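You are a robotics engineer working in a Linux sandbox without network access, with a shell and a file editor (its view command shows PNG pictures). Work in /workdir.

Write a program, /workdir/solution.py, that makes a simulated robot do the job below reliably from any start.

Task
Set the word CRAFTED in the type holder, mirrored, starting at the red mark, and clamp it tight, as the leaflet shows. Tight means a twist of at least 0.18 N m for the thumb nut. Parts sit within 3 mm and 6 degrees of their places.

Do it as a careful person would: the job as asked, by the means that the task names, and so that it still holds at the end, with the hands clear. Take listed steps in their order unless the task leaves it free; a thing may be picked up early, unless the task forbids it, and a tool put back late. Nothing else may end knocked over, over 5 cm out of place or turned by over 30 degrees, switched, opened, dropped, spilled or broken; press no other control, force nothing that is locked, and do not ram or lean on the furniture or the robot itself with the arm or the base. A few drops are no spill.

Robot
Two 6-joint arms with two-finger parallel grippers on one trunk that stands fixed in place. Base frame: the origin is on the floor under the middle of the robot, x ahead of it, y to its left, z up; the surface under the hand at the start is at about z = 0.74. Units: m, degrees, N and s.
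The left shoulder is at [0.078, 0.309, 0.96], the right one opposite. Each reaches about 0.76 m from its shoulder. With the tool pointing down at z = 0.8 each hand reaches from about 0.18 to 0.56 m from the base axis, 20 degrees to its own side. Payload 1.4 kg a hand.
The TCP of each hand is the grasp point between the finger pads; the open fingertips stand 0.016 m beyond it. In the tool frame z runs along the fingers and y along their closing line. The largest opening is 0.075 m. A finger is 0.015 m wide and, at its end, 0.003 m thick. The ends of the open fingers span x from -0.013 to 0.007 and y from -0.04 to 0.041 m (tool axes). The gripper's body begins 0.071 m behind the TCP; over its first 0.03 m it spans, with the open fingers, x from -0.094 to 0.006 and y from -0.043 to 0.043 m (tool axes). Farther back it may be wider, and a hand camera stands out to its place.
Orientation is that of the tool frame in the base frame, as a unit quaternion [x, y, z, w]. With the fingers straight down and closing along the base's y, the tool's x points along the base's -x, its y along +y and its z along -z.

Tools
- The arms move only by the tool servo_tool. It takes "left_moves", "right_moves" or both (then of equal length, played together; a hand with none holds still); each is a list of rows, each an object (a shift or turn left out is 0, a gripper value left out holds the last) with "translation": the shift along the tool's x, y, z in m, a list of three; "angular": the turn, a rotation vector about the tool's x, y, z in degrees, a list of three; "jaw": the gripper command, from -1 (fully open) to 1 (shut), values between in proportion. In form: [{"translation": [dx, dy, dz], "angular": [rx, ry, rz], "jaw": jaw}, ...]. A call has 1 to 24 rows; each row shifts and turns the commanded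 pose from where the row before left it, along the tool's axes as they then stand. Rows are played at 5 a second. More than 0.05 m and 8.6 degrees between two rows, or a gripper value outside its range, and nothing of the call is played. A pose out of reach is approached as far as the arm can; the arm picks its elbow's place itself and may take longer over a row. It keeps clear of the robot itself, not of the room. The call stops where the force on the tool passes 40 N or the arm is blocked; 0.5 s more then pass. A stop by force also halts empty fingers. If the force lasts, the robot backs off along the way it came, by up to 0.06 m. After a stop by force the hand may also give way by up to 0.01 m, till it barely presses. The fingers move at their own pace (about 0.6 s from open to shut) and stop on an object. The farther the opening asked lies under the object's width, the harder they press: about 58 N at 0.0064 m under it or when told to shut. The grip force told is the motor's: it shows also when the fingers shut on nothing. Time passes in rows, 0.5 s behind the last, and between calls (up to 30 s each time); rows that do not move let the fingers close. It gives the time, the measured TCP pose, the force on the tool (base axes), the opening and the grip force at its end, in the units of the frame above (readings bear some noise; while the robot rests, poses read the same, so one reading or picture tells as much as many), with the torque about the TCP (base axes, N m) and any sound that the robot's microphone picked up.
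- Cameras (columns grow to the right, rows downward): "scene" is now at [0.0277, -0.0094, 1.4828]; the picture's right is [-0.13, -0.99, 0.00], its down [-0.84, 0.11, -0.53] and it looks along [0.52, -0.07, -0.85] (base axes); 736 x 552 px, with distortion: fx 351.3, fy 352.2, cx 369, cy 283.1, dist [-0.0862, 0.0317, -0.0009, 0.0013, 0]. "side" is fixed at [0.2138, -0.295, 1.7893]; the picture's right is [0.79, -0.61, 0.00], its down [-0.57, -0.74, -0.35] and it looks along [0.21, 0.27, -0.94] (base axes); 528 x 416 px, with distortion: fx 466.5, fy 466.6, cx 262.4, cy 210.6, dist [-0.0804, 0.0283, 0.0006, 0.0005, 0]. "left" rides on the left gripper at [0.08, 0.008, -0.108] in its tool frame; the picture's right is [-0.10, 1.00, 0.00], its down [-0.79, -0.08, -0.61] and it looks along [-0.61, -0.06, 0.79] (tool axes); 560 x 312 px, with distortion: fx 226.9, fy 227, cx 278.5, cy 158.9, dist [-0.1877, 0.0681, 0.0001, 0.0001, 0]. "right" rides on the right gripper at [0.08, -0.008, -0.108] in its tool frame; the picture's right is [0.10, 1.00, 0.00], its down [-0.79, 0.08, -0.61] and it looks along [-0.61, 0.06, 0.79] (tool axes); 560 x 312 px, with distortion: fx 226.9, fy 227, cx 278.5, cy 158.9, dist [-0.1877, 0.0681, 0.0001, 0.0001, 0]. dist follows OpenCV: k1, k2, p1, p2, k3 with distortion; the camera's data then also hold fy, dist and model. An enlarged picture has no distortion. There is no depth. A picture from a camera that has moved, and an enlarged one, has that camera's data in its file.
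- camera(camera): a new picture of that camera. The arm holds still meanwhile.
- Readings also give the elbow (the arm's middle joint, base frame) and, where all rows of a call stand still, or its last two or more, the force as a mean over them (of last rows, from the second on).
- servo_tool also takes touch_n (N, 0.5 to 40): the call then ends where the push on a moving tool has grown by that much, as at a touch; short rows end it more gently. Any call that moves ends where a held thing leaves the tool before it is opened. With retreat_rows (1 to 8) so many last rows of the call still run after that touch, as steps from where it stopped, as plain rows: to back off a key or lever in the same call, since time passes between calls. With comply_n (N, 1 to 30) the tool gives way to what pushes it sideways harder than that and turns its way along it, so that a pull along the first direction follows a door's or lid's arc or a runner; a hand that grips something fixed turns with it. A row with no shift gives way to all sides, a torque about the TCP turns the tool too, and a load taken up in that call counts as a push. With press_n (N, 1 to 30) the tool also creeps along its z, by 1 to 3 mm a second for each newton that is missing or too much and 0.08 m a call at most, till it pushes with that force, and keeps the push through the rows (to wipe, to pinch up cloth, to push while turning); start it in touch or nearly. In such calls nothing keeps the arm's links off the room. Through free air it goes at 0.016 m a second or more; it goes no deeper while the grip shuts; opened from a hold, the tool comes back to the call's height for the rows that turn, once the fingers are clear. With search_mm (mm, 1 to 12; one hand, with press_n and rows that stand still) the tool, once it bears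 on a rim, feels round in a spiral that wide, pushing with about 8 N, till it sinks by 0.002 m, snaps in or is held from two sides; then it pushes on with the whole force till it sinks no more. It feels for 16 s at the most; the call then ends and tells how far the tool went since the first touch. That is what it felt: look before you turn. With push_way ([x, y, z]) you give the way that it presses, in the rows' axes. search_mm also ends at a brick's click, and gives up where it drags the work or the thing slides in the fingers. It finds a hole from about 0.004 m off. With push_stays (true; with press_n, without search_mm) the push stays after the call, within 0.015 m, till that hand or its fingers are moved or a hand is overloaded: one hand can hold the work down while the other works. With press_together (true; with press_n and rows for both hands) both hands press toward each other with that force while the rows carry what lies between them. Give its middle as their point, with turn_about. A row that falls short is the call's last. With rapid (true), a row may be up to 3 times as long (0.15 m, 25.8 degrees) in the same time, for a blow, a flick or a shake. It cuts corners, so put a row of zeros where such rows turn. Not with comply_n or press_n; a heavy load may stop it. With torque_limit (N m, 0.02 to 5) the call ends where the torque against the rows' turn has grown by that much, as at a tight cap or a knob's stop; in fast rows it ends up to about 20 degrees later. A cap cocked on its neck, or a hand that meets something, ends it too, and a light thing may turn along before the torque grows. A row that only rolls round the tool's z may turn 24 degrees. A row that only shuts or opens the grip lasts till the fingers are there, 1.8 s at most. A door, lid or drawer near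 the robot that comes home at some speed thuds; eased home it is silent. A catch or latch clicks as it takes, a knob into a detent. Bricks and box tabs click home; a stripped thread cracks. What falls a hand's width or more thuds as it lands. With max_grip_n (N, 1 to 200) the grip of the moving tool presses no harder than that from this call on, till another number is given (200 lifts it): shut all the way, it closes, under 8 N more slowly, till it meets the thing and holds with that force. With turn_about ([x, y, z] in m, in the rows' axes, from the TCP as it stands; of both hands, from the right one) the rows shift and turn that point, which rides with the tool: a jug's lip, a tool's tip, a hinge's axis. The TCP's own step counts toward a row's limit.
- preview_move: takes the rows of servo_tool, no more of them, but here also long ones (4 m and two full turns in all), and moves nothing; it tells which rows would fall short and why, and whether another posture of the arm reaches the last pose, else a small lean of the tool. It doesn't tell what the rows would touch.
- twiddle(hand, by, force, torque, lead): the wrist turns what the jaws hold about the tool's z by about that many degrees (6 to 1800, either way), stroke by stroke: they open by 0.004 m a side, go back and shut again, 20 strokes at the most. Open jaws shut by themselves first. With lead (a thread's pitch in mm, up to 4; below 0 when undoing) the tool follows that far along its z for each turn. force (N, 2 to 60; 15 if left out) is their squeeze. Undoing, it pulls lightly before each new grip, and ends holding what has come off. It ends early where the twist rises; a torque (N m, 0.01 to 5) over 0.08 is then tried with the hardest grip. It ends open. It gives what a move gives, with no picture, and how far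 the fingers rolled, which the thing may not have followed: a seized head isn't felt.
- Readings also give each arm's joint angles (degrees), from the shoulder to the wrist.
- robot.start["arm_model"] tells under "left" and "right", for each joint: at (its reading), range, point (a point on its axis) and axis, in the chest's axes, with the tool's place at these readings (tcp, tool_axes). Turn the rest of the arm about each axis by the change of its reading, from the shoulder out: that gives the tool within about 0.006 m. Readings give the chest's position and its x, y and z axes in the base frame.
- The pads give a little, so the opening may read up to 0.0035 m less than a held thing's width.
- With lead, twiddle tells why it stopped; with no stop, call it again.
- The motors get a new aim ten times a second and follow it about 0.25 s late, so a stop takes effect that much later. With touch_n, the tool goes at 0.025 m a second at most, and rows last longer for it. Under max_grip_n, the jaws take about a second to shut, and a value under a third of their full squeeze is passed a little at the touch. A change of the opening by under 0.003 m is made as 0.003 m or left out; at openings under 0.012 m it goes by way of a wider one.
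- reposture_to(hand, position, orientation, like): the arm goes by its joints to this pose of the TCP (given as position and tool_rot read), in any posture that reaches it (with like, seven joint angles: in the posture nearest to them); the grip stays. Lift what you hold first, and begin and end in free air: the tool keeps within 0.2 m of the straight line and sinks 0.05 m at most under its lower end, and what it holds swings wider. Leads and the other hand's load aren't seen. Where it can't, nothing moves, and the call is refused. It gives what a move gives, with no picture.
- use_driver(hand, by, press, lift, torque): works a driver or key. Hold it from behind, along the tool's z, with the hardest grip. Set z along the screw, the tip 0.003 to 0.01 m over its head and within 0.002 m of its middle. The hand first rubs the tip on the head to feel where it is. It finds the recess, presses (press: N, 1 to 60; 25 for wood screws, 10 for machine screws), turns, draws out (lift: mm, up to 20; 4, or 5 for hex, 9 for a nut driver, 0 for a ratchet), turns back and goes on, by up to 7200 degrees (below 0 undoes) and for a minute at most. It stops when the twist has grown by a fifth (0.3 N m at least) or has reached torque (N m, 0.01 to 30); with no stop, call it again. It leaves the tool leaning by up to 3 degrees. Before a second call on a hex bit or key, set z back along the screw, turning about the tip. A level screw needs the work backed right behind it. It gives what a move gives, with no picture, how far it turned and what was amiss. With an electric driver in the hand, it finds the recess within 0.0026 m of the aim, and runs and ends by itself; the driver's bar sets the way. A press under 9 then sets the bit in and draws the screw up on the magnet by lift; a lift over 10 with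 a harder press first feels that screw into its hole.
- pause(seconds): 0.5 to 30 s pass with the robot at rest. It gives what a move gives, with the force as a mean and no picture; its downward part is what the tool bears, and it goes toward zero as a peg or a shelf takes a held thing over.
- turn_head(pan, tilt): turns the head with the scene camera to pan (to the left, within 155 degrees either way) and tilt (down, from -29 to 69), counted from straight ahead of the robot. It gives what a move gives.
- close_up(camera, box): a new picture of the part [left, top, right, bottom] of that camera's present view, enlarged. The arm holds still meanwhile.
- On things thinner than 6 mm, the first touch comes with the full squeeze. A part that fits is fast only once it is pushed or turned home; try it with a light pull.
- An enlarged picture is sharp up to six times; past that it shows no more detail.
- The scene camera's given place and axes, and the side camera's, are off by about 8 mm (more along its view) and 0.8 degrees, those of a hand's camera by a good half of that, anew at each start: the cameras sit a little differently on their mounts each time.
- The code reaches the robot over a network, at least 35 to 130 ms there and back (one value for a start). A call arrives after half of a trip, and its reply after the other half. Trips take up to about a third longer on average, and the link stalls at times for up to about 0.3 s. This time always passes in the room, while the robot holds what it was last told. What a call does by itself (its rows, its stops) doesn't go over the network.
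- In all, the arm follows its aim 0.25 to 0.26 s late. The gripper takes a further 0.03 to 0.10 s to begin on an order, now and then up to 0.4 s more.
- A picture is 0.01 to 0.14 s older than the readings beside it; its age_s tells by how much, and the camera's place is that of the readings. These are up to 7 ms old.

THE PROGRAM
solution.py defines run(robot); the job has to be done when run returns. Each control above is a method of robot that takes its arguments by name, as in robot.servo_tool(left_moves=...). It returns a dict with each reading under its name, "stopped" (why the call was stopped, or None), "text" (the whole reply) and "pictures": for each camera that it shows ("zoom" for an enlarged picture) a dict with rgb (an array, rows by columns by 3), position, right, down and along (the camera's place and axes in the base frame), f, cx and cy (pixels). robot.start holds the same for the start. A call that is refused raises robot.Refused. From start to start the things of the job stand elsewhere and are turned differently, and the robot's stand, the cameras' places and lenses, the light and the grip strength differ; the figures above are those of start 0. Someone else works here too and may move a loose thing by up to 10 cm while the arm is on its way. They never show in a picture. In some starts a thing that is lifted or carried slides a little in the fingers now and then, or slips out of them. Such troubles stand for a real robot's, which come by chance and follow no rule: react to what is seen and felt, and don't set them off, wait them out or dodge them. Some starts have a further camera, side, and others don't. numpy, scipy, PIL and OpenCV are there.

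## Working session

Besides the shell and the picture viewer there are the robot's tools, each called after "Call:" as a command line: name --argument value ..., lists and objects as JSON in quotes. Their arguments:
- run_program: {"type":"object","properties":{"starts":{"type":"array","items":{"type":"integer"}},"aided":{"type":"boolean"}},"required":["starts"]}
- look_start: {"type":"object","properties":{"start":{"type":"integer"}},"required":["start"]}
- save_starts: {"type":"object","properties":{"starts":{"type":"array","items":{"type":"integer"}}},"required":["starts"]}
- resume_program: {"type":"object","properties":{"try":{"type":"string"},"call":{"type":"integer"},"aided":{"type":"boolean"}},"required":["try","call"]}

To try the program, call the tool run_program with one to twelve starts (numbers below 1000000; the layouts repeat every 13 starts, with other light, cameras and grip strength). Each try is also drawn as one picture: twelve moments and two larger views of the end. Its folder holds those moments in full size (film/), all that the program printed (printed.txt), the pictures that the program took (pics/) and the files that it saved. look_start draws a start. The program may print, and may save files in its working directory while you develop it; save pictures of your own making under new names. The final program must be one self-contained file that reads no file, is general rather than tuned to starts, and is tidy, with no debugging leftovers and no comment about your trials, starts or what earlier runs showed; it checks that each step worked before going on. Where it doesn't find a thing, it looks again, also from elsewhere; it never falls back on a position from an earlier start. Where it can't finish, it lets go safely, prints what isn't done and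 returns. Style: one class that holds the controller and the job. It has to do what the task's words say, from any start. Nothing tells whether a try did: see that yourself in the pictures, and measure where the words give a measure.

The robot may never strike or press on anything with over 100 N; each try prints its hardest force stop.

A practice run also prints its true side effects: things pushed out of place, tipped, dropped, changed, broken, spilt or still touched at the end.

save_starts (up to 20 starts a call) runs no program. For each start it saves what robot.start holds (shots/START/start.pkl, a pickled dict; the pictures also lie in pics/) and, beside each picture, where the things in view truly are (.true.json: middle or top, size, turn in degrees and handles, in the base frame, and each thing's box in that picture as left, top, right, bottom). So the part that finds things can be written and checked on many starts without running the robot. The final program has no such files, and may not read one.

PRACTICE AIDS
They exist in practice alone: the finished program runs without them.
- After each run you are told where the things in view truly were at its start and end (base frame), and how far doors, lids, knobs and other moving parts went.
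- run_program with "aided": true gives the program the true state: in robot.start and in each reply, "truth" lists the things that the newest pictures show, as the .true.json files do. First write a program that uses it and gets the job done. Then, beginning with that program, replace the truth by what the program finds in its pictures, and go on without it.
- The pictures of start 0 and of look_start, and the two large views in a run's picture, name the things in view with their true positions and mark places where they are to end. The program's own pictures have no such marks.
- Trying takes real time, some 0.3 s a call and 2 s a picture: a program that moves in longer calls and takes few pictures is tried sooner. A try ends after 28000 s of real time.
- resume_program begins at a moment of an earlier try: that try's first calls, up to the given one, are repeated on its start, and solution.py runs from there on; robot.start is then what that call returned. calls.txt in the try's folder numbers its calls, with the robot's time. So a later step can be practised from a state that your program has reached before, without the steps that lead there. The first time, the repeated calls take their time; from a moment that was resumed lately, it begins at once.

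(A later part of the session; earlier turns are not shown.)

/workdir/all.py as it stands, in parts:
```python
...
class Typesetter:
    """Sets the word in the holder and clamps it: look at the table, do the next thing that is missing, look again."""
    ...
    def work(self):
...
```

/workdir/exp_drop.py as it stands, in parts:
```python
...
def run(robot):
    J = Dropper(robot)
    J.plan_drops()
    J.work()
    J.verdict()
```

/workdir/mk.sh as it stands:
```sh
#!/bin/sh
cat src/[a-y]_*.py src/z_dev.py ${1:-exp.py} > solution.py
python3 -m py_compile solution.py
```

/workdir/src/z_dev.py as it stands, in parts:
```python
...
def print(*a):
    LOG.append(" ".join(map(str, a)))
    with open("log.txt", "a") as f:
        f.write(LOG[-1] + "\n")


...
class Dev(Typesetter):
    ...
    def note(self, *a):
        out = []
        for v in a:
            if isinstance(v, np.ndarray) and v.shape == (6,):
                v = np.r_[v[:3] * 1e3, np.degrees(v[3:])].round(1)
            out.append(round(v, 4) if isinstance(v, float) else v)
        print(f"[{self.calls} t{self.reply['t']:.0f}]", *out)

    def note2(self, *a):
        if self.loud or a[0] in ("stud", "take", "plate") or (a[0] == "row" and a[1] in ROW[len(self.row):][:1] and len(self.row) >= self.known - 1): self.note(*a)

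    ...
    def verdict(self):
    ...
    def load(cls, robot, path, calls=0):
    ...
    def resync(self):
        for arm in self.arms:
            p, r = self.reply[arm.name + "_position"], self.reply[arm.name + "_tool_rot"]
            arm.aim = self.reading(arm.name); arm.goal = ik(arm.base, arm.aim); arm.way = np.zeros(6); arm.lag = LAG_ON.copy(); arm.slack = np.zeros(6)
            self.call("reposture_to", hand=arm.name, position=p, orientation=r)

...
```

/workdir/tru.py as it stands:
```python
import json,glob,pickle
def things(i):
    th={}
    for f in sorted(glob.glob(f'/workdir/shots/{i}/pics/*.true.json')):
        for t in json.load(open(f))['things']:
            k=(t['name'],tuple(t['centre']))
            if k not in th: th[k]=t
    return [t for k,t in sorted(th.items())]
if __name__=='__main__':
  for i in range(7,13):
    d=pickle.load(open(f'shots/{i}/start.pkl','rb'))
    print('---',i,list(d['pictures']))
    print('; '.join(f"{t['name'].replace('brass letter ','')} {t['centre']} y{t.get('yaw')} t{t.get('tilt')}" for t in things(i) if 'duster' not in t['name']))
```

```bash
cd /workdir && cat src/h_hands.py
```

```text
    # ------------------------------------------------------------ taking and putting

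    def check_face(self, item, view):
        """Make sure from close by that a standing letter is the one it was taken for, and turned as it seemed."""
        if item.name in GLYPHS and item.stance == "upright":
            face = apply(item.T, [0, 0, 0.03])
            match = read_face(view, face, face[2], 0.002, item.name)
            self.note("face", item.name, match.name, match.score, wrap(match.yaw - yaw_of(item.T)))
            if match.score > 0.55 and (match.name != item.name or abs(wrap(match.yaw - yaw_of(item.T))) > 45):
                setback(f"the {item.name} reads as something else from close by")

    def close_in(self, arm, item, grip):
        """Bring the open fingers round a thing, looking and correcting until they are at the grip."""
        for attempt in range(6):
            self.settle(arm, self.joints_for(arm, item.T @ grip), 0.0018, 0.0013)
            if not self.look(arm, item, 0.005, self.glance(arm, middle_of(item), 1.5 if item.name == "plate" else 3.5)):
                setback(f"the {item.name} isn't between the fingers")
            miss = gap(item.T @ grip, self.tool(arm))[:3] / (1 + 0.12 * attempt)
            self.note2("take", item.name, (miss * 1e3).round(1))
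            if abs(miss[2]) < 0.0013 and np.linalg.norm(miss[:2]) < 0.002:
                return
        setback(f"the fingers don't get to the {item.name}")

    def take(self, arm, item, grip):
        """Pick a thing up; grip is the tool's pose in the thing's frame. Fingers that catch a piece's wide foot try again higher."""
        least, most = width_across(item, item.T @ grip)
        item.sure = False
        self.hover(arm, self.joints_for(arm, item.T @ grip), jaw=jaw_for(most + 2 * SPARE))
        view = self.glance(arm, middle_of(item), 1.5 if item.name == "plate" else 2.4)
        if not self.look(arm, item, 0.018, view):
            setback(f"the {item.name} isn't where it was")
        self.check_face(item, view)
        for rise in (0.0, 0.0025):
            self.close_in(arm, item, inv(item.T) @ shifted(item.T @ grip, rise * UP))
            self.set_jaw(arm, 0, max_grip_n=40)
            if arm.opening < most + 0.001:
                break
            self.note("opening", arm.opening, least, most)
            self.relax(arm)
            self.set_jaw(arm, most + 2 * SPARE)
        if not least - 0.004 < arm.opening < most + 0.001:
            self.note("opening", arm.opening, least, most)
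            setback(f"the grip on the {item.name} is wrong")
        arm.held, arm.hold, arm.hold_known = item, hold_on(item, self.tool(arm)), False
        item.T = self.tool(arm) @ arm.hold
        self.loose = [other for other in self.loose if other is not item]
        self.relax(arm)
        self.move(arm, self.upwards(arm, 0.02, 0.005))
        if arm.opening < least - 0.004:
            setback(f"the {item.name} slipped out")

    def lower(self, arm, depth):
        """Go down by depth and a little more; gives how much of the depth is left, below 0 if nothing bears the hand."""
        start = fk(arm.base, arm.read)[2, 3]
        self.move(arm, self.upwards(arm, -depth - 0.008, 0.003))
        return depth - (start - fk(arm.base, arm.read)[2, 3])

    def let_go(self, arm):
        self.relax(arm)
        self.set_jaw(arm, min(arm.opening + 2 * SPARE, 0.075))
        arm.held = None
        self.move(arm, self.upwards(arm, 0.03, 0.006))

    def feasible(self, arm, tool):
        """Whether the hand can bring what it holds to this pose of the tool."""
        return np.isfinite(self.reach_cost(arm, tool[None]) + self.tightness(tool[None], arm.opening, arm.held, 0.002))[0]

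    def set_down(self, arm, rest):
        """Put the held thing down at about this pose. If it has slid in the fingers, the hand turns to make up for it where it can."""
        tool = rest @ inv(arm.hold)
        self.travel(arm, self.joints_for(arm, tool))
        if self.look_at_held(arm, self.glance(arm, self.tool(arm)[:3, 3], 1.3 if arm.held.name == "plate" else 3)):
            tool = rest @ inv(arm.hold) if self.feasible(arm, rest @ inv(arm.hold)) else tool
        feet = [apply(T, arm.held.form.corners)[:, 2].min() for T in (rest, tool @ arm.hold)]
        self.settle(arm, lifted(arm.base, self.joints_for(arm, tool), 0.008 + feet[0] - feet[1]))
        if self.lower(arm, 0.008) < -0.005:
            self.lower(arm, 0.0)
        if arm.held.name == "nut":
            self.nut_rests.insert(0, tool @ arm.hold)
        self.let_go(arm)

    # ------------------------------------------------------------ setting things in the holder

    def offset(self, arm, place):
        """The held thing's pose as seen from its place in the holder."""
        return inv(self.holder.T @ place) @ self.tool(arm) @ arm.hold

    def sight_place(self, arm):
        """Measure the holder and the held thing in one picture."""
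        view = self.glance(arm, (self.tool(arm) @ arm.hold)[:3, 3], 1.3 if arm.held.name == "plate" else 2.0)
        if not self.look_at_held(arm, view):
            setback(f"the {arm.held.name} isn't in the fingers as it should be")
        if not self.look(arm, self.holder, 0.008, view):
            setback("the holder isn't where it was")

    def line_up(self, arm, place, height, tolerance):
        """Hold the thing at a height over its place in the holder, within a tolerance along and across the slot."""
        marks = np.array([(-STUD_AT, 0, 0), (STUD_AT, 0, 0)]) * MM * (arm.held.name == "plate")
        for attempt in range(8):
            if not self.feasible(arm, shifted(self.holder.T @ place, 0.003 * UP) @ inv(arm.hold)):
                setback(f"the {arm.held.name} can't be set the way it is held")
            self.settle(arm, self.joints_for(arm, shifted(self.holder.T @ place, height * UP) @ inv(arm.hold)), min(tolerance), 0.002)
            self.sight_place(arm)
            offset = self.offset(arm, place)
            self.note("line_up", arm.held.name, gap(pose(), offset))
            if np.all(np.abs(apply(offset, marks) - marks)[:, :2] < np.multiply(tolerance, 1 + 0.12 * attempt)) and lean_of(offset) < 3 + attempt / 2:
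                return
        setback(f"the {arm.held.name} doesn't line up")

    def slide(self, arm, by):
        """Lead the held piece along the slot towards the red mark."""
        self.relax(arm)
        tool = self.tool(arm)
        start = self.joints_for(arm, tool) - arm.read
        steps = between(np.zeros(3), self.holder.T[:3, 0] * by - 0.001 * UP, int(by / 0.002) + 1)
        self.move(arm, [self.joints_for(arm, shifted(tool, step)) - start for step in steps])

    def set_piece(self, arm, place):
        """Lower the held piece into the slot beside the last one and slide it up to that."""
        name = arm.held.name
        for _ in range(4):
            if name == SPACER:
                self.line_up(arm, place, 0.033, (0.001, 0.0015))
            self.line_up(arm, place, 0.015, (0.001 if name == SPACER else 0.003, 0.0009))
            left = self.lower(arm, self.offset(arm, place)[2, 3])
            self.note("lowered", left)
            if left < 0.004:
                self.slide(arm, packed(name)[0, 3] - place[0, 3] + 0.008)
                return self.let_go(arm)
            self.relax(arm)
        setback(f"the {name} doesn't go into the slot")

    def set_plate(self, arm, place):
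        """Lower the held plate over the row and the studs until the fingertips rest on the holder."""
        self.line_up(arm, place, 0.0195, (0.002, 0.002))
        for _ in range(6):
            self.line_up(arm, place, 0.0145, (0.0008, 0.0008))
            left = self.lower(arm, self.offset(arm, place)[2, 3])
            self.sight_place(arm)
            offset = self.offset(arm, place)
            self.note("lowered", left, gap(pose(), offset))
            if left < 0.004 and lean_of(offset) < 3:
                return self.let_go(arm)
            self.relax(arm)
        setback("the plate doesn't go over the studs")

    def set_nut(self, arm, place):
        """Put the held nut on its stud. Where it lands on the stud's top, that known height corrects its seen distance."""
        for _ in range(8):
            self.line_up(arm, place, 0.0075, (0.0008, 0.0008))
            self.lower(arm, self.offset(arm, place)[2, 3] - 0.002)
            self.sight_place(arm)
            seen = self.offset(arm, place)[:3, 3]
            ray = self.offset(arm, place)[:3, :3] @ (inv(arm.hold) @ arm.eye)[:3, 3]
            height = seen[2] - ray[2] * (seen[:2] @ ray[:2]) / (ray[:2] @ ray[:2])
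            self.note("nut lowered", (seen * 1e3).round(1), height)
            if height < -0.003:
                arm.hold, arm.refuge = arm.hold @ NUT_OVER, arm.refuge @ NUT_OVER
                setback("the nut slides over the thread, so it is upside down")
            if height < 0.0016 and np.linalg.norm(seen[:2]) < 0.0025:
                return self.let_go(arm)
            step = ray / ray[2] * np.clip((STUD_TOP - THREAD_START) * MM - seen[2], -0.002, 0.002)
            arm.hold = arm.hold @ pose(step @ self.offset(arm, place)[:3, :3])
            self.relax(arm)
        setback("the nut doesn't go on its stud")

    def entry(self, name):
        """Where in the holder a piece is lowered: some way from the last one, as far as there is room."""
        edge = apply(inv(self.holder.T), self.row[-1].T[:3, 3])[0] / MM - WIDTHS[self.row[-1].name] / 2 if self.row else SLOT_END
        return pose(np.array([max(edge - 6 - WIDTHS[name] / 2, (edge - SLOT_END) / 2), 0, SLOT_FLOOR]) * MM)

    def advance(self, item, place, finish):
        """Make one move with a thing: to its place in the holder, where finish sets it, or else to a free spot."""
        goal = self.holder.T @ place
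        for item.floor in (LOWEST, LOWEST + BOARD + 0.0005):
            if move := self.plan_plate(item, goal) if item is self.plate else self.plan(item, goal, finish is not None):
                break
        else:
            item.sure = False
            setback(f"no hand can get at the {item.name}")
        arm = move.arm
        self.note("advance", item.name, item.stance, arm.name, "direct" if move.rest is None else (move.rest[:2, 3].round(2), round(yaw_of(move.rest))), self.joints_for(arm, item.T @ move.grip).round().tolist())
        self.take(arm, item, move.grip)
        arm.refuge = self.refuge(arm, item)
        if move.rest is not None:
            self.set_down(arm, move.rest)
            self.detours += 1
            return
        self.hover(arm, self.joints_for(arm, self.holder.T @ place @ inv(arm.hold)))
        if item.name != "plate":
            self.look_at_held(arm, self.glance(arm, self.tool(arm)[:3, 3], 3.5))
        self.sight_place(arm)
        finish(arm, place)

    # ------------------------------------------------------------ tightening

    def sweep(self, plan, start, end, sink=0.0):
        """Joints that turn the fingers round the nut from one heading to another, sinking meanwhile."""
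        steps = between(np.array([start, 0]), np.array([end, sink]), int(abs(end - start) / 7.6) + 1)
        return [self.joints_for(plan.arm, shifted(self.stroke_pose(plan.nut, yaw, plan.tilt), -depth * UP)) for yaw, depth in steps]

    def sight_nut(self, plan, reach):
        """Measure the holder and the nut on its stud; gives the nut's height in the holder (mm)."""
        view = self.glance(plan.arm, plan.nut.T[:3, 3], 2.0)
        if not (self.look(plan.arm, self.holder, reach, view) and self.look(plan.arm, plan.nut, 0.003, view)):
            setback("the nut isn't on its stud")
        return (inv(self.holder.T) @ plan.nut.T)[2, 3] / MM

    def wind_back(self, plan):
        """Bring the open fingers round the nut to the beginning of a stroke; gives the nut's height."""
        arm = plan.arm
        self.move(arm, self.sweep(plan, heading(-self.tool(arm)[:3, 0]), plan.first))
        height = self.sight_nut(plan, 0.005)
        for _ in range(3):
            start, = self.sweep(plan, plan.first, plan.first)
            if np.linalg.norm(gap(fk(arm.base, start), fk(arm.base, arm.read))[:3]) < 0.003:
                break
            self.settle(arm, start)
            height = self.sight_nut(plan, 0.005)
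        return height

    def grip_nut(self, arm, force):
        self.set_jaw(arm, 0, max_grip_n=force)
        if not 0.021 < arm.opening < 0.029:
            self.note("opening", arm.opening)
            setback("the grip on the nut is wrong")

    def run_down(self, plan):
        """Spin the nut down in quick strokes under a light grip, until it is near the plate or sinks no more."""
        heights, stroke = [self.wind_back(plan)], (plan.first - plan.last) / 360
        while heights[-1] > NUT_DOWN and (len(heights) < 6 or heights[-6] - heights[-1] > 2 * stroke):
            self.grip_nut(plan.arm, 25)
            self.move(plan.arm, self.sweep(plan, plan.first, plan.last, 0.002))
            self.set_jaw(plan.arm, NUT_ROOM)
            heights.append(self.wind_back(plan))
        self.note("heights", np.round(heights, 1).tolist())

    def feel_stroke(self, plan, stride):
        """One stroke under the full grip, in steps that get small as it resists. Gives the greatest twist beyond the joints' friction."""
        arm, yaw, twists = plan.arm, plan.first - 12, [0.0]
        self.move(arm, self.sweep(plan, plan.first, yaw))
        friction = np.clip(self.reply[arm.name + "_torque"][2], 0.06, 0.2)
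        self.grip_nut(arm, 200)
        while yaw > plan.last and twists[-1] < TWIST and sum(twist > 0.1 for twist in twists) < 16:
            step = stride if twists[-1] < 0.08 else 3
            self.move(arm, self.sweep(plan, yaw, yaw - step))
            yaw -= step
            twists.append(self.reply[arm.name + "_torque"][2] - friction)
        self.note("twists", friction, np.round(twists[1:], 2).tolist())
        self.relax(arm)
        self.set_jaw(arm, NUT_ROOM)
        return max(twists)

    def screw_down(self, side):
        """Turn a nut down its stud until it is tight on the plate."""
        plan = self.plan_strokes(self.nuts[side]) or setback("no hand can turn the nut")
        arm = plan.arm
        self.hover(arm, self.sweep(plan, plan.first, plan.first)[0], jaw=jaw_for(NUT_ROOM))
        self.sight_nut(plan, 0.018)
        self.turning = plan.nut
        self.settle(arm, self.sweep(plan, plan.first, plan.first)[0])
        self.run_down(plan)
        for _ in range(int(1800 / (plan.first - plan.last))):
            twist = self.feel_stroke(plan, 3 if side in self.tight else 7)
            height = self.wind_back(plan)
            self.note("stroke", twist, height)
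            if twist > 0.8 * TWIST:
                if height > NUT_DOWN + 0.7:
                    setback("the nut binds before it is down")
                return self.tight.append(side)
        setback("the nut doesn't get tight")

    # ------------------------------------------------------------ the order of the work

    def missing(self):
        """The steps that aren't done yet, in their order."""
        steps = [f"set the {name}" for name in ROW[len(self.row):]] + ["put the plate on"] * (not self.plate_on)
        return steps + ["put a nut on"] * (2 - len(self.nuts)) + ["tighten a nut"] * (len(TIGHTENING) - len(self.tight))

    def next_step(self):
        """Make the next move of the job. What lies on the holder and doesn't belong there yet is cleared away first."""
        if len(self.nuts) == 2:
            return self.screw_down(TIGHTENING[len(self.tight)])
        self.tight = []
        if len(self.row) < len(ROW):
            place, finish = self.entry(ROW[len(self.row)]), self.set_piece
            item = self.find(ROW[len(self.row)], self.holder.T)
        elif not self.plate_on:
            place, finish = pose([0, 0, (PLATE_SEAT + 3) * MM]), self.set_plate
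            item = self.plate or self.look_around() or self.plate or setback("the plate is not to be seen")
        else:
            place, finish = pose([(-1 if 1 in self.nuts else 1) * STUD_AT * MM, 0, THREAD_START * MM]), self.set_nut
            item = self.find_nut(self.holder.T @ place)
        for other in self.loose:
            if other is not item and other.name != "unknown" and other.support > 0.5 and self.on_holder(other, 0):
                return self.advance(other, place, None)
        return self.advance(item, place, finish)

    def free_hands(self):
        """Put down what a hand still holds, and open fingers that are shut on something."""
        for arm in self.arms:
            if arm.held and arm.opening > 0.006 and arm.refuge is not None:
                rest, arm.refuge = arm.refuge, None
                self.relax(arm)
                self.set_down(arm, rest)
            elif arm.held or self.reply[arm.name + "_gripper_force"] > 5:
                self.let_go(arm)

    def work(self):
        fewest = len(self.missing())
        while self.stalls < PATIENCE:
            detours = self.detours
            try:
                self.free_hands()
                self.survey()
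                self.note("survey", len(self.missing()), [(item.name, item.stance[0], round(item.support, 2)) for item in self.loose if item.stance != "upright" or not item.sure])
                if not self.missing():
                    return
                if len(self.missing()) < fewest:
                    fewest, self.stalls, self.detours, detours = len(self.missing()), 0, 0, 0
                for arm in self.arms:
                    self.calibrate(arm)
                self.next_step()
            except (InterruptedError, self.robot.Refused) as trouble:
                print(f"Looking again, as {trouble}.")
            self.stalls += self.detours == detours or self.detours > 4
        self.give_up()

    def give_up(self):
        """Leave the hands empty and clear, and tell what isn't done."""
        for _ in range(4):
            with suppress(InterruptedError, self.robot.Refused):
                self.free_hands()
                for arm in self.arms:
                    self.park(arm)
        print("Not done:", ", ".join(self.missing()) or "the last look at the work")
```

```bash
cd /workdir && cat src/z_dev.py; cat lg.sh; cat t_plan.py
```

```text
import pickle, time, sys, builtins
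LOG = []


def print(*a):
    LOG.append(" ".join(map(str, a)))
    with open("log.txt", "a") as f:
        f.write(LOG[-1] + "\n")


plain_locate = locate


def locate(view, form, T, spread, covers, reach, axis=UP):
    r = plain_locate(view, form, T, spread, covers, reach, axis)
    Dev.found = r
    with open("looks.pkl", "ab") as f:
        pickle.dump(dict(call=view.call, viewT=view.T, form=form, T=T, spread=spread, covers=covers, reach=reach, axis=axis, found=r, by=sys._getframe(1).f_code.co_name), f)
    return r


np.set_printoptions(precision=2, suppress=True, linewidth=200)


def overlay(view, parts, covers=()):
    im = view.rgb[:, :, ::-1].astype(np.uint8).copy()
    for k, (form, T) in enumerate(parts):
        idx = visible_edges(view, form, T, covers)
        for p in project(view, apply(T, form.points[idx]))[::2]:
            cv2.circle(im, (int(p[0] * 16), int(p[1] * 16)), 8, [(255, 0, 255), (0, 255, 255), (255, 255, 0)][k % 3], -1, cv2.LINE_AA, 4)
    return im


class Dev(Typesetter):
    count = 0
    calls = 0
    loud = False
    truth = []

    def note(self, *a):
        out = []
        for v in a:
            if isinstance(v, np.ndarray) and v.shape == (6,):
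                v = np.r_[v[:3] * 1e3, np.degrees(v[3:])].round(1)
            out.append(round(v, 4) if isinstance(v, float) else v)
        print(f"[{self.calls} t{self.reply['t']:.0f}]", *out)

    def note2(self, *a):
        if self.loud or a[0] in ("stud", "take", "plate") or (a[0] == "row" and a[1] in ROW[len(self.row):][:1] and len(self.row) >= self.known - 1): self.note(*a)

    known = 0

    def survey(self):
        self.known = len(self.row) + 1
        super().survey()
        if self.overview is not None:
            v = self.overview; im = v.rgb[:, :, ::-1].astype(np.uint8).copy()
            for it in self.obstacles():
                h = cv2.convexHull(project(v, apply(it.T, it.form.corners)).astype(np.int32))
                cv2.polylines(im, [h], True, (255, 0, 255))
                if it in self.loose: cv2.putText(im, it.name[:2], tuple(map(int, h[:, 0].min(0) - [0, 3])), 0, 0.4, (255, 255, 255))
            cv2.imwrite(f"v{self.calls:04d}_survey.jpg", im)
        self.dump(f"s{self.calls}.pkl")

    def call(self, control, **k):
        self.calls += 1
        if self.calls > 2300:
            self.calls = 0
            self.verdict()
            raise SystemError("too long")
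        r = super().call(control, **k)
        if r.get("truth"):
            self.truth = r["truth"]
        extra = {a: b for a, b in r.items() if control not in ("close_up", "camera") and not a.startswith(("left_", "right_", "chest", "head", "text", "pictures", "truth", "stop")) and a != "t" and "allow a turn" not in a}
        if extra:
            self.note("EXTRA", control, str(extra)[:300])
        if r.get("stopped"):
            self.note("STOP", control, r["stopped"])
        if "sound" in r.get("text", "") or "heard" in r.get("text", ""):
            self.note("SOUND", [l for l in r["text"].split("\n") if "sound" in l or "heard" in l])
        return r

    def snap(self, tag, view, parts, covers=()):
        self.count += 1
        cv2.imwrite(f"v{self.calls:04d}_{tag}.jpg", overlay(view, parts, covers), [cv2.IMWRITE_JPEG_QUALITY, 90])

    def true_of(self, item):
        m = middle_of(item)
        c = [t for t in self.truth if "board" not in t["name"] and "centre" in t]
        return min(c, key=lambda t: np.linalg.norm(m - t["centre"])) if c else None

    def look(self, arm, item, reach, view):
        before, tool = item.T, self.tool(arm)
        r = super().look(arm, item, reach, view)
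        view.T = self.tool(arm) @ arm.eye
        t = self.true_of(item) if item is not self.holder else None
        if t:
            last = self.__dict__.setdefault("lasts", {}).get(t["name"])
            if last and last[0] > self.calls - 14 and np.linalg.norm(np.subtract(last[1], t["centre"])) > 0.0015:
                self.note("MOVED", t["name"], (np.subtract(t["centre"], last[1]) * 1e3).round())
            self.lasts[t["name"]] = (self.calls, t["centre"])
        if self.loud or not r or self.found.support < 0.58: self.note("look", arm.name[0], item.name, "ok" if r else "FAIL", round(self.found.support, 2), self.found.count, "item", gap(before, item.T), "tool", gap(tool, self.tool(arm)))
        self.snap("look_" + item.name, view, [(self.assembly(item), item.T)], self.covers(arm, item))
        return r

    def look_at_held(self, arm, view):
        tool, item = self.tool(arm), arm.held
        before = arm.hold
        r = super().look_at_held(arm, view)
        if self.loud or not r or np.linalg.norm(gap(before, arm.hold)[:3]) > 0.002: self.note("held", item.name, "ok" if r else "FAIL", round(self.found.support, 2), gap(before, arm.hold))
        self.snap("held_" + item.name, view, [(item.form, tool @ arm.hold)], self.covers(arm, item))
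        return r

    def dump(self, name="state.pkl"):
        d = {k: v for k, v in self.__dict__.items() if k not in ("robot", "reply", "efforts", "overview")}
        v = self.overview
        d["overview"] = v and (dict(rgb=v.rgb.astype(np.uint8), f=v.f, cx=v.centre[0], cy=v.centre[1]), v.T)
        pickle.dump(d, open(name, "wb"))

    def zoom(self, *a):
        view = super().zoom(*a)
        view.call = self.calls
        return view

    def verdict(self):
        self.head_view(OVERVIEW, 1.3)
        h = [t for t in self.truth if t["name"] == "type holder"]
        out = []
        for t in self.truth * bool(h):
            p = apply(inv(flat([*h[0]["centre"][:2], TABLE], h[0]["yaw"])), t["centre"]) / MM
            if abs(p[0]) < 125 and abs(p[1]) < 35 and t is not h[0]:
                out.append(f"{t['name'].split()[-1]}({p[0]:.0f},{p[1]:.0f},{p[2]:.0f})")
        self.note("end", " ".join(out))
        troubles = [l[18:-1] for l in LOG if l.startswith("Looking again")]
        builtins.print(f"cpu {time.process_time():.0f}; setbacks {len(troubles)}: " + "; ".join(f"{t} x{troubles.count(t)}" for t in dict.fromkeys(troubles))[:400], [l for l in LOG if l.startswith("Not done")])

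    @classmethod
    def load(cls, robot, path, calls=0):
        J = cls.__new__(cls)
        J.__dict__.update(pickle.load(open("/workdir/runs/" + path, "rb")))
        J.robot, J.reply = robot, robot.start
        J.overview = J.overview and view_of(*J.overview)
        for k, v in Typesetter(Record(start=pickle.load(open("/workdir/shots/0/start.pkl", "rb")))).__dict__.items():
            J.__dict__.setdefault(k, v)
        for item in J.obstacles():
            item.floor = LOWEST
        if "t" not in J.reply:
            J.call("pause", seconds=0.5)
        return J

    def resync(self):
        for arm in self.arms:
            p, r = self.reply[arm.name + "_position"], self.reply[arm.name + "_tool_rot"]
            arm.aim = self.reading(arm.name); arm.goal = ik(arm.base, arm.aim); arm.way = np.zeros(6); arm.lag = LAG_ON.copy(); arm.slack = np.zeros(6)
            self.call("reposture_to", hand=arm.name, position=p, orientation=r)

    def tell(self, tag, arm):
        r = self.reply
        lines = [l for l in r["text"].split("\n") if not l.startswith(("left_", "right_", "chest", "head", "t:", "truth")) and "allow a turn" not in l]
        self.note(tag, (self.tool(arm)[:3, 3] * 1e3).round(1), r[arm.name + "_ft_force"], r[arm.name + "_torque"], arm.opening, arm.read.round(1).tolist(), " | ".join(lines)[:420])

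    def peek(self, names, tag="peek", point=None):
        v = self.head_view(self.holder.T[:3, 3] if point is None else point, 5.5)
        self.snap(tag, v, [])
        self.note([(t["name"], t["centre"], t.get("yaw"), t.get("tilt")) for t in self.truth if any(n in t["name"] for n in names) and apart(t["centre"], self.holder.T) < 0.15])

    def follow(self, arm, path, jaw=None, **options):
        before = arm.read
        r = super().follow(arm, path, jaw, **options)
        with open("moves.pkl", "ab") as f:
            pickle.dump(dict(arm=arm.name, before=before, path=np.array(path), way=arm.way, lag=arm.lag, read=arm.read, held=arm.held and arm.held.name,
                             by=sys._getframe(2).f_code.co_name), f)
        return r
#!/bin/sh
# lg.sh run_start [pattern-to-drop]
grep -v "EXTRA close_up" runs/$1/log.txt | sed 's/out of reach, approached as far as the arm can/OOR/; s/EXTRA servo_tool//' | grep -v "${2:- face }" | cut -c1-${W:-190}
from dev import *
from tru import things
from t_survey import Fake
def world(st):
    r=Fake(st);J=Typesetter(r);J.note2=lambda *a:None;J.park=lambda a:(setattr(a,'read',np.array([40*a.outward,-5,105,73,0,0])),setattr(a,'parked',True));J.survey();J.note=lambda *a:None
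    return J
def show(J,item,place,out):
    for step in range(4):
        t0=time.time();m=J.plan_plate(item,J.holder.T@place) if item.name=='plate' else J.plan(item,J.holder.T@place,True)
        if m is None: out.append(f'{item.name}:NONE');return
        T=item.T@m.grip; q=J.joints_for(m.arm,T); tilt=np.degrees(np.arcsin(-T[2,0]))
        sw=wrap(heading(-T[:3,0])-bearing(item))
        if m.rest is None:
            q2=J.joints_for(m.arm,J.holder.T@place@m.grip)
            out.append(f"{item.name}:{m.arm.name[0]}t{tilt:.0f}e{q[2]:.0f}/{q2[2]:.0f}");break
        out.append(f"{item.name}{'' if item.stance=='upright' else '_'+item.stance}>{m.arm.name[0]}s{sw:.0f}t{tilt:.0f}/{np.degrees(np.arcsin(-(m.rest@inv(hold_on(item,T)))[2,0])):.0f}e{q[2]:.0f}/{J.joints_for(m.arm,m.rest@inv(hold_on(item,T)))[2]:.0f}")
        T=m.rest
        if lean_of(T)<30:
            item.T=flat([*T[:2,3],TABLE],yaw_of(T));item.stance='upright'
        else: item.T=T
    J.loose=[o for o in J.loose if o is not item]
if __name__=='__main__':
  for st in map(int,sys.argv[1:]):
    J=world(st);out=[];t0=time.time()
    for name in ROW:
        c=[i for i in J.loose if i.name==name] or [i for i in J.loose if i.name=='brass']
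        it=c[0];it.name=name;it.form=piece_shape(name)
        show(J,it,J.entry(name),out)
        J.row.append(thing(name,piece_shape(name),J.holder.T@packed(name)))
    show(J,J.plate,pose([0,0,0.025]),out); J.plate.T=J.holder.T@pose([0,0,0.02])
    for side,nut in zip((-1,1),[i for i in J.loose if i.name=='nut']):
        place=pose([side*STUD_AT*MM,0,0.0315]);show(J,nut,place,out)
        nut.T=J.holder.T@pose([side*STUD_AT*MM,0,0.024]);J.nuts[side]=nut
        s=J.plan_strokes(nut);out.append(s and f"[{s.arm.name[0]} t{s.tilt} {s.first-s.last:.0f}]" or '[NONE]')
    print(st,round(time.time()-t0),' '.join(out))
```

```bash
cd /workdir && cat > build.py <<'EOF'
"""Builds final.py: the sources without the development notes."""
import ast, glob, sys
text = open('src/head.txt').read() + "".join(open(f).read() for f in sorted(glob.glob('src/[a-y]_*.py')))
lines = [l for l in text.split("\n") if not l.strip().startswith(("self.note(", "self.note2("))]
text = "\n".join(lines).rstrip("\n") + "\n\n\ndef run(robot):\n    Typesetter(robot).work()\n"
ast.parse(text)
open('final.py', 'w').write(text)
print(len(lines), "lines; longest", max(map(len, lines)))
EOF
cat > src/head.txt <<'EOF'
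"""Sets the word CRAFTED, mirrored, in the type holder and clamps it with the plate and the two thumb nuts.

The head's camera finds the parts; the hands' cameras correct the arms' errors before each grip and each placing.
"""
EOF
python3 build.py && ./mk.sh && timeout 500 python3 t_plan.py 0 3 5 6; python3 -m pyflakes final.py 2>&1 | head
```

```text
1904 lines; longest 150
0 4 C:lt40e103/45 R>ls-180t30/30e46/88 R:rt15e117/73 A:lt35e104/47 F>ls-90t35/35e47/80 F:rt15e101/65 T>ls-90t15/15e55/101 T:rt15e80/62 E:lt30e119/53 D:lt30e45/55 spacer:rt30e48/70 plate:rt15e50/67 nut:rt20e124/49 [l t20 170] nut:rt15e92/81 [r t15 180]
3 5 C_front>ls-180t15/15e71/75 C_front>ls180t50/-35e97/92 C:rt15e82/70 R>ls-120t55/55e29/110 R:rt15e87/69 A:rt5e91/67 F:rt35e53/73 T:rt20e49/53 E:rt30e57/70 D>ls0t30/30e46/81 D:rt15e138/61 spacer:rt10e105/55 plate:rt40e44/74 nut:rt15e85/50 [r t15 170] nut:rt15e79/69 [r t15 180]
5 6 C>ls180t15/15e57/122 C:rt15e69/77 R>ls180t30/30e46/67 R:rt15e133/76 A:rt15e97/74 F>ls0t25/25e48/79 F:rt15e118/71 T:lt45e78/42 E_side>ls180t50/-35e143/58 E:lt45e62/47 D>rs0t45/45e36/116 D:rt10e116/59 spacer>rs-90t50/50e49/120 spacer:rt10e59/56 plate:rt20e50/75 nut:rt15e107/50 [r t20 160] nut:rt15e89/80 [r t15 180]
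6 6 C>ls-90t15/15e64/84 C:rt15e84/63 R>ls90t35/35e57/119 R:rt15e51/60 A>ls0t15/15e83/105 A:rt15e88/57 F>ls75t45/45e46/99 F:rt15e93/52 T_side>ls0t15/15e51/107 T_side>rs0t-40/45e74/67 T:rt15e66/49 E:lt40e130/46 D>ls-90t55/55e52/87 D:rt20e121/47 spacer:rt40e49/68 plate:rt20e43/60 nut:rt25e93/51 [l t30 130] nut:rt15e89/66 [r t15 180]
python3.13: No module named pyflakes
```

```bash
cd /workdir && W=170 ./lg.sh 027_start26 | awk -F'[][ ]' '{ if ($2>=760 && $2<=900) print }' | head -70; ls runs/027_start26/s*.pkl | tr '\n' ' '; cat exp_full.py
```

```text
[766 t1595] line_up plate [-0.9  0.7 19.7  0.3 -0.3 -0.2]
[769 t1608] line_up plate [ 0.9 -0.1 12.5 -0.1 -0.3  0.1]
[771 t1618] line_up plate [ 0.2  0.3 14.8 -0.2 -0.4  0.2]
[773 t1621] lowered 0.0107 [-0.9  2.1 11.3 -0.6 -0.  -0.4]
[781 t1650] line_up plate [ 0.4  0.7 14.7  0.1 -0.1 -0. ]
[783 t1653] lowered 0.0039 [-0.6 -0.1  4.2 -0.7  0.1 -0.3]
[790 t1664] stud 1 0.23 28.5
[790 t1664] stud -1 0.23 27.7
[790 t1664] survey 5 []
[790 t1664] advance nut upright right direct [3.0, 26.0, 128.0, 10.0, 5.0, -19.0]
[795 t1676] take nut [ 1.4  0.3 -1.3]
[797 t1680] take nut [ 1.1 -0.4  0.4]
[803 t1691] DROP nut 3 0.0
[810 t1699] stud 1 0.23 28.9
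[810 t1699] stud -1 0.2 29.1
[812 t1699] survey 5 []
[812 t1699] advance nut upright right direct [2.0, 30.0, 121.0, 13.0, 6.0, -25.0]
[817 t1712] take nut [ 1.8 -0.1 -1.2]
[831 t1749] line_up nut [-0.3  1.2  8.6  0.2  0.1  0.2]
[835 t1763] line_up nut [ 0.1  0.5  8.6  0.2 -0.2  0.1]
[837 t1767] look r holder ok 0.57 826 item [ 0.1 -0.  -0.1  0.1 -0.   0. ] tool [-0.2  0.   0.9 -0.2  0.1 -0. ]
[837 t1767] nut lowered [ 0.7 -0.7  3.9] 0.004
[840 t1775] look r holder ok 0.57 771 item [-0.1  0.   0.1 -0.   0.   0. ] tool [ 0.1 -0.1 -0.5  0.1 -0.1 -0. ]
[840 t1775] line_up nut [-0.2  0.2  7.   0.   0.  -0.1]
[842 t1779] look r holder ok 0.54 937 item [ 0.  -0.  -0.  -0.  -0.   0.1] tool [-0.1  0.1  0.1  0.2  0.1 -0. ]
[842 t1779] nut lowered [ 0.3 -0.2 -5.9] -0.0059
[849 t1792] stud 1 0.66 24.4
[849 t1792] stud -1 0.2 29.9
[849 t1792] survey 4 []
[849 t1792] advance nut upright right direct [-6.0, 49.0, 83.0, 47.0, 19.0, -94.0]
[855 t1808] take nut [ 0.8 -0.3 -0.3]
[869 t1845] line_up nut [-0.7 -0.4  7.7  0.3  0.2 -0. ]
[871 t1847] nut lowered [ 0.   0.2 -0. ] 0.0001
[878 t1862] stud 1 0.66 24.4
[878 t1862] stud -1 0.72 31.1
[879 t1862] survey 3 []
[883 t1874] look r holder ok 0.54 1354 item [-0.1  0.2 -0.   0.   0.   0. ] tool [ 0.6 -1.1  0.5 -0.8 -0.5 -0.1]
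[888 t1901] heights [26.9]
runs/027_start26/s109.pkl runs/027_start26/s1194.pkl runs/027_start26/s13.pkl runs/027_start26/s133.pkl runs/027_start26/s1507.pkl runs/027_start26/s162.pkl runs/027_start26/s1820.pkl runs/027_start26/s192.pkl runs/027_start26/s2133.pkl runs/027_start26/s244.pkl runs/027_start26/s2446.pkl runs/027_start26/s2758.pkl runs/027_start26/s297.pkl runs/027_start26/s3071.pkl runs/027_start26/s3384.pkl runs/027_start26/s362.pkl runs/027_start26/s3697.pkl runs/027_start26/s388.pkl runs/027_start26/s425.pkl runs/027_start26/s457.pkl runs/027_start26/s480.pkl runs/027_start26/s514.pkl runs/027_start26/s543.pkl runs/027_start26/s575.pkl runs/027_start26/s596.pkl runs/027_start26/s637.pkl runs/027_start26/s65.pkl runs/027_start26/s690.pkl runs/027_start26/s722.pkl runs/027_start26/s748.pkl runs/027_start26/s790.pkl runs/027_start26/s812.pkl runs/027_start26/s849.pkl runs/027_start26/s879.pkl 

def run(robot):
    J = Dev(robot)
    J.work()
    J.verdict()
```

```bash
cd /workdir && cat > exp_res.py <<'EOF'


def run(robot):
    J = Dev.load(robot, "027_start26/s812.pkl")
    J.calls = 0
    J.resync()
    J.work()
    J.verdict()
EOF
./mk.sh exp_res.py
```

```text
(no output)
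```

Call:
resume_program --try "027_start26" --call 812 --aided true

```text
start 26: the program ran to its end; ended at 3276 s after 638 calls; force stops 0; side effects: none; picture: runs/028_start26/film.png
truly, at the start (base frame, m): type holder middle [0.501, -0.076, 0.758], turned -95.0 degrees; brass letter c middle [0.577, 0.231, 0.761], turned -21.0 degrees; brass letter r middle [0.648, 0.182, 0.755], turned -161.0 degrees; brass letter a middle [0.408, 0.007, 0.755], turned 15.0 degrees; brass letter f middle [0.655, 0.124, 0.755], turned 46.0 degrees; brass letter t middle [0.56, 0.11, 0.761], turned 84.0 degrees; brass letter e middle [0.415, 0.222, 0.755], turned -82.0 degrees; brass letter d middle [0.593, 0.165, 0.761], turned -85.0 degrees; blank spacer middle [0.657, -0.394, 0.752], turned -180.0 degrees; clamp plate middle [0.575, -0.335, 0.756], turned -90.0 degrees; thumb nut middle [0.505, -0.33, 0.751], turned 90.0 degrees; thumb nut middle [0.384, -0.284, 0.745], turned -113.0 degrees; clamp plate board middle [0.54, -0.335, 0.747], turned -90.0 degrees; yellow duster middle [0.541, 0.434, 0.75], its own corners [[0.682, 0.357, 0.741], [0.617, 0.542, 0.741], [0.438, 0.536, 0.743], [0.431, 0.359, 0.741]], 58% lying open; brass letter p middle [0.487, 0.165, 0.761], turned 88.0 degrees; brass letter g middle [0.54, 0.165, 0.761], turned -95.0 degrees
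truly, at the end (base frame, m): type holder middle [0.5, -0.076, 0.758], turned -96.0 degrees; brass letter c middle [0.496, -0.127, 0.765], turned -96.0 degrees; brass letter r middle [0.498, -0.112, 0.765], turned -96.0 degrees; brass letter a middle [0.499, -0.096, 0.765], turned -96.0 degrees; brass letter f middle [0.501, -0.081, 0.765], turned -96.0 degrees; brass letter t middle [0.502, -0.068, 0.765], turned -96.0 degrees; brass letter e middle [0.503, -0.055, 0.765], turned -96.0 degrees; brass letter d middle [0.505, -0.041, 0.765], turned -96.0 degrees; blank spacer middle [0.506, -0.026, 0.763], turned 86.0 degrees; clamp plate middle [0.501, -0.077, 0.764], turned 84.0 degrees; thumb nut middle [0.492, -0.173, 0.771], turned -13.0 degrees; thumb nut middle [0.511, 0.02, 0.771], turned 14.0 degrees; yellow duster middle [0.541, 0.434, 0.75], its own corners [[0.682, 0.357, 0.741], [0.617, 0.542, 0.741], [0.438, 0.536, 0.743], [0.431, 0.359, 0.741]], 58% lying open; clamp plate board middle [0.54, -0.335, 0.747], turned -90.0 degrees; brass letter p middle [0.487, 0.165, 0.761], turned 88.0 degrees
cpu 475; setbacks 2: the nut slides over the thread, so it is upside down x1; the nut isn't where it was x1 []
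```

```bash
cd /workdir; W=190 ./lg.sh 028_start26 | grep -v " look r holder" | head -120
```

```text
[4 t1702] stud 1 0.21 29.2
[4 t1702] stud -1 0.21 29.6
[6 t1702] survey 5 []
[6 t1702] advance nut upright right direct [2.0, 30.0, 121.0, 13.0, 6.0, -25.0]
[9 t1711] MOVED thumb nut [25. -4.  0.]
[11 t1716] take nut [ 1.   0.8 -1.4]
[13 t1720] take nut [-1.   0.3 -1.4]
[15 t1724] take nut [ 0.7  0.5 -0.1]
[26 t1750] line_up nut [-0.1  1.4  9.2  0.4  0.3  0.1]
[33 t1776] line_up nut [-0.7  0.2  6.6 -0.1  0.2  0.3]
[35 t1781] nut lowered [-0.1 -0.7  3.8] 0.0034
[39 t1793] line_up nut [ 0.7  0.2  7.6 -0.1  0.3  0.1]
[41 t1798] nut lowered [ 1.3  0.4 -6.5] -0.0054
Looking again, as the nut slides over the thread, so it is upside down.
[54 t1821] plate 0.083 0.15 0.2
[54 t1821] stud 1 0.22 29.8
[54 t1821] stud -1 0.22 29.3
[56 t1821] survey 5 []
[56 t1821] advance nut head right (array([ 0.32, -0.13]), 13) [20.0, 34.0, 127.0, 11.0, -50.0, 80.0]
[61 t1843] take nut [ 0.9 -2.  -1.2]
[63 t1847] take nut [1.3 0.1 0.8]
[78 t1870] plate 0.077 0.14 0.2
[78 t1870] stud 1 0.21 33.1
[78 t1870] stud -1 0.22 29.5
[79 t1870] survey 5 [('nut', 's', 0.57)]
[79 t1870] advance nut upright right direct [-4.0, 46.0, 91.0, 30.0, 7.0, -32.0]
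[86 t1897] take nut [ 2.7 -0.3  1.1]
[88 t1901] take nut [-1.3  0.8 -0.6]
[97 t1922] line_up nut [ 0.2 -1.8  6.8 -0.4  0.   0.2]
[101 t1938] line_up nut [-0.4  1.4  9.3  0.1  0.   0.2]
[103 t1947] line_up nut [ 0.3 -0.2  7.3 -0.1  0.  -0.1]
[105 t1953] nut lowered [ 1.1 -1.2  3.8] 0.004
[110 t1970] line_up nut [ 0.1 -0.2  6.4 -0.3  0.1  0.1]
[112 t1977] nut lowered [ 0.9  0.6 -0.7] 0.0001
[120 t1992] plate 0.078 0.15 0.2
[120 t1992] stud 1 0.7 31.1
[120 t1992] stud -1 0.23 29.7
[121 t1992] survey 4 [('nut', 's', 0.57)]
[125 t2009] advance nut side left (array([0.38, 0.24]), 109) [-58.0, 38.0, 126.0, -36.0, -14.0, 11.0]
[132 t2031] take nut [ 1.1 -0.2 -1.6]
[134 t2035] take nut [-0.3  0.3  0.4]
[149 t2060] plate 0.078 0.15 0.2
[149 t2060] stud 1 0.68 31.2
[149 t2060] stud -1 0.2 29.5
[151 t2060] survey 4 []
[151 t2060] advance nut upright left direct [-13.0, 22.0, 134.0, 7.0, 6.0, -28.0]
[154 t2074] look l nut FAIL 0.18 234 item [0. 0. 0. 0. 0. 0.] tool [0. 0. 0. 0. 0. 0.]
Looking again, as the nut isn't where it was.
[159 t2081] plate 0.079 0.13 0.19
[159 t2081] stud 1 0.69 31.0
[159 t2081] stud -1 0.22 25.3
[161 t2081] survey 4 [('nut', 'u', 0.52)]
[164 t2095] advance nut upright left direct [7.0, 25.0, 129.0, 6.0, 0.0, -5.0]
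[169 t2109] take nut [-0.4  0.2 -1.5]
[172 t2116] take nut [-1.7 -0.1 -1.3]
[174 t2120] take nut [0.5 0.1 0.7]
[187 t2154] line_up nut [ 0.8 -0.9  7.5 -0.3 -0.3 -0.1]
[194 t2178] line_up nut [ 0.3 -1.1  3.9 -0.3 -0.2 -0.2]
[199 t2194] line_up nut [-0.5 -0.8  4.9 -0.2 -0.2  0.2]
[201 t2197] nut lowered [1.4 2.4 3.9] 0.0056
[206 t2211] line_up nut [-0.2 -0.4  2.7 -0.2 -0.2 -0.1]
[208 t2214] nut lowered [ 0.2  0.1 -0.4] -0.0002
[216 t2225] plate 0.084 0.15 0.2
[216 t2225] stud 1 0.69 31.1
[216 t2225] stud -1 0.73 31.1
[217 t2225] survey 3 []
[294 t2576] heights [32.9, 32.7, 32.1, 31.6, 31.2, 30.7, 30.3, 29.5, 29.0, 28.5, 28.0]
[320 t2612] twists 0.06 [0.02, 0.03, 0.04, 0.05, 0.05, 0.04, 0.05, 0.07, 0.04, 0.06, 0.04, 0.02, 0.07, 0.04, 0.03, 0.07, 0.05, 0.07, 0.06, -0.01, 0.04, 0.07, 0.0, 0.01]
[324 t2621] stroke 0.07 27.2635
[350 t2656] twists 0.06 [0.05, 0.01, 0.06, -0.02, 0.02, 0.04, 0.04, 0.0, 0.05, 0.06, 0.04, -0.01, 0.04, 0.03, 0.04, 0.04, 0.06, 0.04, 0.05, 0.02, 0.02, 0.0, 0.01, 0.03]
[354 t2665] stroke 0.06 26.8463
[363 t2687] twists 0.06 [0.01, 0.05, 0.04, 0.06, 0.13, 0.21, 0.3]
[367 t2692] stroke 0.3 26.5666
[373 t2713] plate 0.088 0.15 0.2
[373 t2713] stud 1 0.66 25.2
[373 t2713] stud -1 0.69 31.2
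[374 t2713] survey 2 []
[377 t2728] MOVED thumb nut [ 19. 193.   6.]
[437 t2943] heights [31.8, 31.5, 31.3, 30.8, 30.1, 29.8, 29.6, 29.0, 28.7, 28.3]
[459 t2968] twists 0.1 [0.01, 0.01, 0.0, 0.0, 0.01, -0.01, 0.02, 0.02, 0.04, 0.03, 0.04, -0.03, 0.03, 0.02, 0.07, -0.01, 0.04, 0.0, 0.0, -0.01]
[469 t2993] stroke 0.07 27.7087
[491 t3014] twists 0.11 [-0.02, 0.03, -0.01, 0.04, 0.01, 0.02, 0.03, -0.01, 0.01, 0.0, -0.02, 0.04, 0.01, -0.03, 0.0, 0.05, -0.03, -0.02, -0.01, 0.0]
[497 t3027] stroke 0.05 27.4557
[519 t3052] twists 0.1 [0.02, 0.01, -0.02, 0.0, 0.0, 0.02, 0.03, 0.03, 0.02, 0.03, 0.01, 0.01, 0.03, 0.02, 0.01, 0.04, 0.01, -0.01, -0.02, -0.03]
[523 t3060] stroke 0.04 27.0393
[545 t3081] twists 0.12 [0.01, -0.01, -0.01, -0.01, -0.04, -0.04, 0.02, 0.02, -0.02, 0.01, -0.01, -0.02, 0.01, 0.01, 0.02, -0.02, -0.04, -0.02, -0.04, -0.04]
[549 t3089] stroke 0.02 26.75
[571 t3110] twists 0.09 [0.01, -0.01, 0.02, 0.05, 0.03, 0.02, 0.01, 0.01, 0.05, 0.01, 0.05, 0.0, 0.06, 0.0, -0.02, -0.01, 0.04, 0.03, 0.04, 0.03]
[575 t3118] stroke 0.06 26.1616
[602 t3148] twists 0.06 [0.02, 0.1, 0.05, 0.04, 0.04, 0.06, 0.02, 0.08, 0.0, 0.09, 0.08, 0.06, 0.04, 0.07, 0.05, 0.04, 0.04, 0.03, 0.09, 0.12, 0.17, 0.21, 0.24, 0.26, 0.32]
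[606 t3156] stroke 0.32 25.5808
[611 t3167] plate 0.094 0.17 0.19
[611 t3167] stud 1 0.66 25.1
[611 t3167] stud -1 0.66 25.2
[612 t3167] survey 1 []
[616 t3183] MOVED thumb nut [ -19. -193.    0.]
[623 t3230] heights [26.5]
[627 t3247] twists 0.06 [0.29, 0.36]
[631 t3251] stroke 0.36 26.737
[637 t3270] plate 0.086 0.15 0.19
[637 t3270] stud 1 0.68 25.1
[637 t3270] stud -1 0.66 25.1
[637 t3270] survey 0 []
[638 t3270] end c(51,1,25) r(36,2,25) a(20,1,25) f(5,2,25) t(-8,1,25) e(-21,1,25) d(-35,1,25) spacer(-50,1,23) plate(1,1,24) nut(97,2,31) nut(-97,1,31)
```

```bash
cd /workdir && for d in runs/026_* runs/027_*; do echo -n "$(basename $d): "; grep -m1 "survey 6" $d/log.txt | cut -c1-40; done; grep -h "held thing\|leaves\|left the\|slipped\|STOP" runs/02[3-7]_*/log.txt | cut -c1-200 | sed 's/^\[[0-9]* t[0-9]*\] //' | sort | uniq -c | sort -rn | head -20
```

```text
026_start13: [389 t798] survey 6 []
026_start14: [408 t855] survey 6 []
026_start15: [449 t905] survey 6 []
026_start16: [462 t927] survey 6 []
026_start17: [437 t912] survey 6 []
026_start18: [557 t1223] survey 6 []
026_start19: [518 t1029] survey 6 []
026_start20: [468 t939] survey 6 []
026_start21: 026_start23: [516 t1096] survey 6 []
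027_start21: [538 t1076] survey 6 []
027_start22: [760 t1602] survey 6 []
027_start24: [641 t1364] survey 6 []
027_start25: [691 t1356] survey 6 [('nut', 'u', 0.42)
027_start26: [722 t1495] survey 6 []
027_start27: [594 t1239] survey 6 []
027_start28: [597 t1282] survey 6 []
027_start29: [640 t1309] survey 6 []
      4 STOP servo_tool stopped in row 5 (right hand): the held thing left the tool; the commanded pose is now the measured one
      4 Looking again, as the right arm stopped in row 5 (right hand): the held thing left the tool; the commanded pose is now the measured one.
      2 STOP servo_tool stopped in row 5 (left hand): the held thing left the tool; the commanded pose is now the measured one
      2 Looking again, as the left arm stopped in row 5 (left hand): the held thing left the tool; the commanded pose is now the measured one.
      1 STOP servo_tool stopped in row 8 (left hand): the held thing left the tool; the commanded pose is now the measured one
      1 STOP servo_tool stopped in row 4 (right hand): the held thing left the tool; the commanded pose is now the measured one
      1 STOP servo_tool stopped in row 4 (left hand): the held thing left the tool; the commanded pose is now the measured one
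      1 STOP servo_tool stopped in row 24 (right hand): the held thing left the tool; the commanded pose is now the measured one
      1 STOP servo_tool stopped in row 18 (right hand): the held thing left the tool; the commanded pose is now the measured one
      1 STOP servo_tool stopped in row 15 (left hand): the held thing left the tool; the commanded pose is now the measured one
      1 STOP servo_tool stopped in row 14 (left hand): the held thing left the tool; the commanded pose is now the measured one
      1 STOP servo_tool stopped in row 12 (left hand): the force on the tool passed its limit at 41 N (the readings are from after the stop); the commanded pose is now the measured one
      1 STOP servo_tool stopped in row 11 (right hand): the force on the tool passed its limit at 42 N (the readings are from after the stop); the commanded pose is now the measured one
      1 Looking again, as the right arm stopped in row 4 (right hand): the held thing left the tool; the commanded pose is now the measured one.
      1 Looking again, as the right arm stopped in row 24 (right hand): the held thing left the tool; the commanded pose is now the measured one.
      1 Looking again, as the right arm stopped in row 18 (right hand): the held thing left the tool; the commanded pose is now the measured one.
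      1 Looking again, as the left arm stopped in row 8 (left hand): the held thing left the tool; the commanded pose is now the measured one.
      1 Looking again, as the left arm stopped in row 4 (left hand): the held thing left the tool; the commanded pose is now the measured one.
      1 Looking again, as the left arm stopped in row 15 (left hand): the held thing left the tool; the commanded pose is now the measured one.
      1 Looking again, as the left arm stopped in row 14 (left hand): the held thing left the tool; the commanded pose is now the measured one.
```

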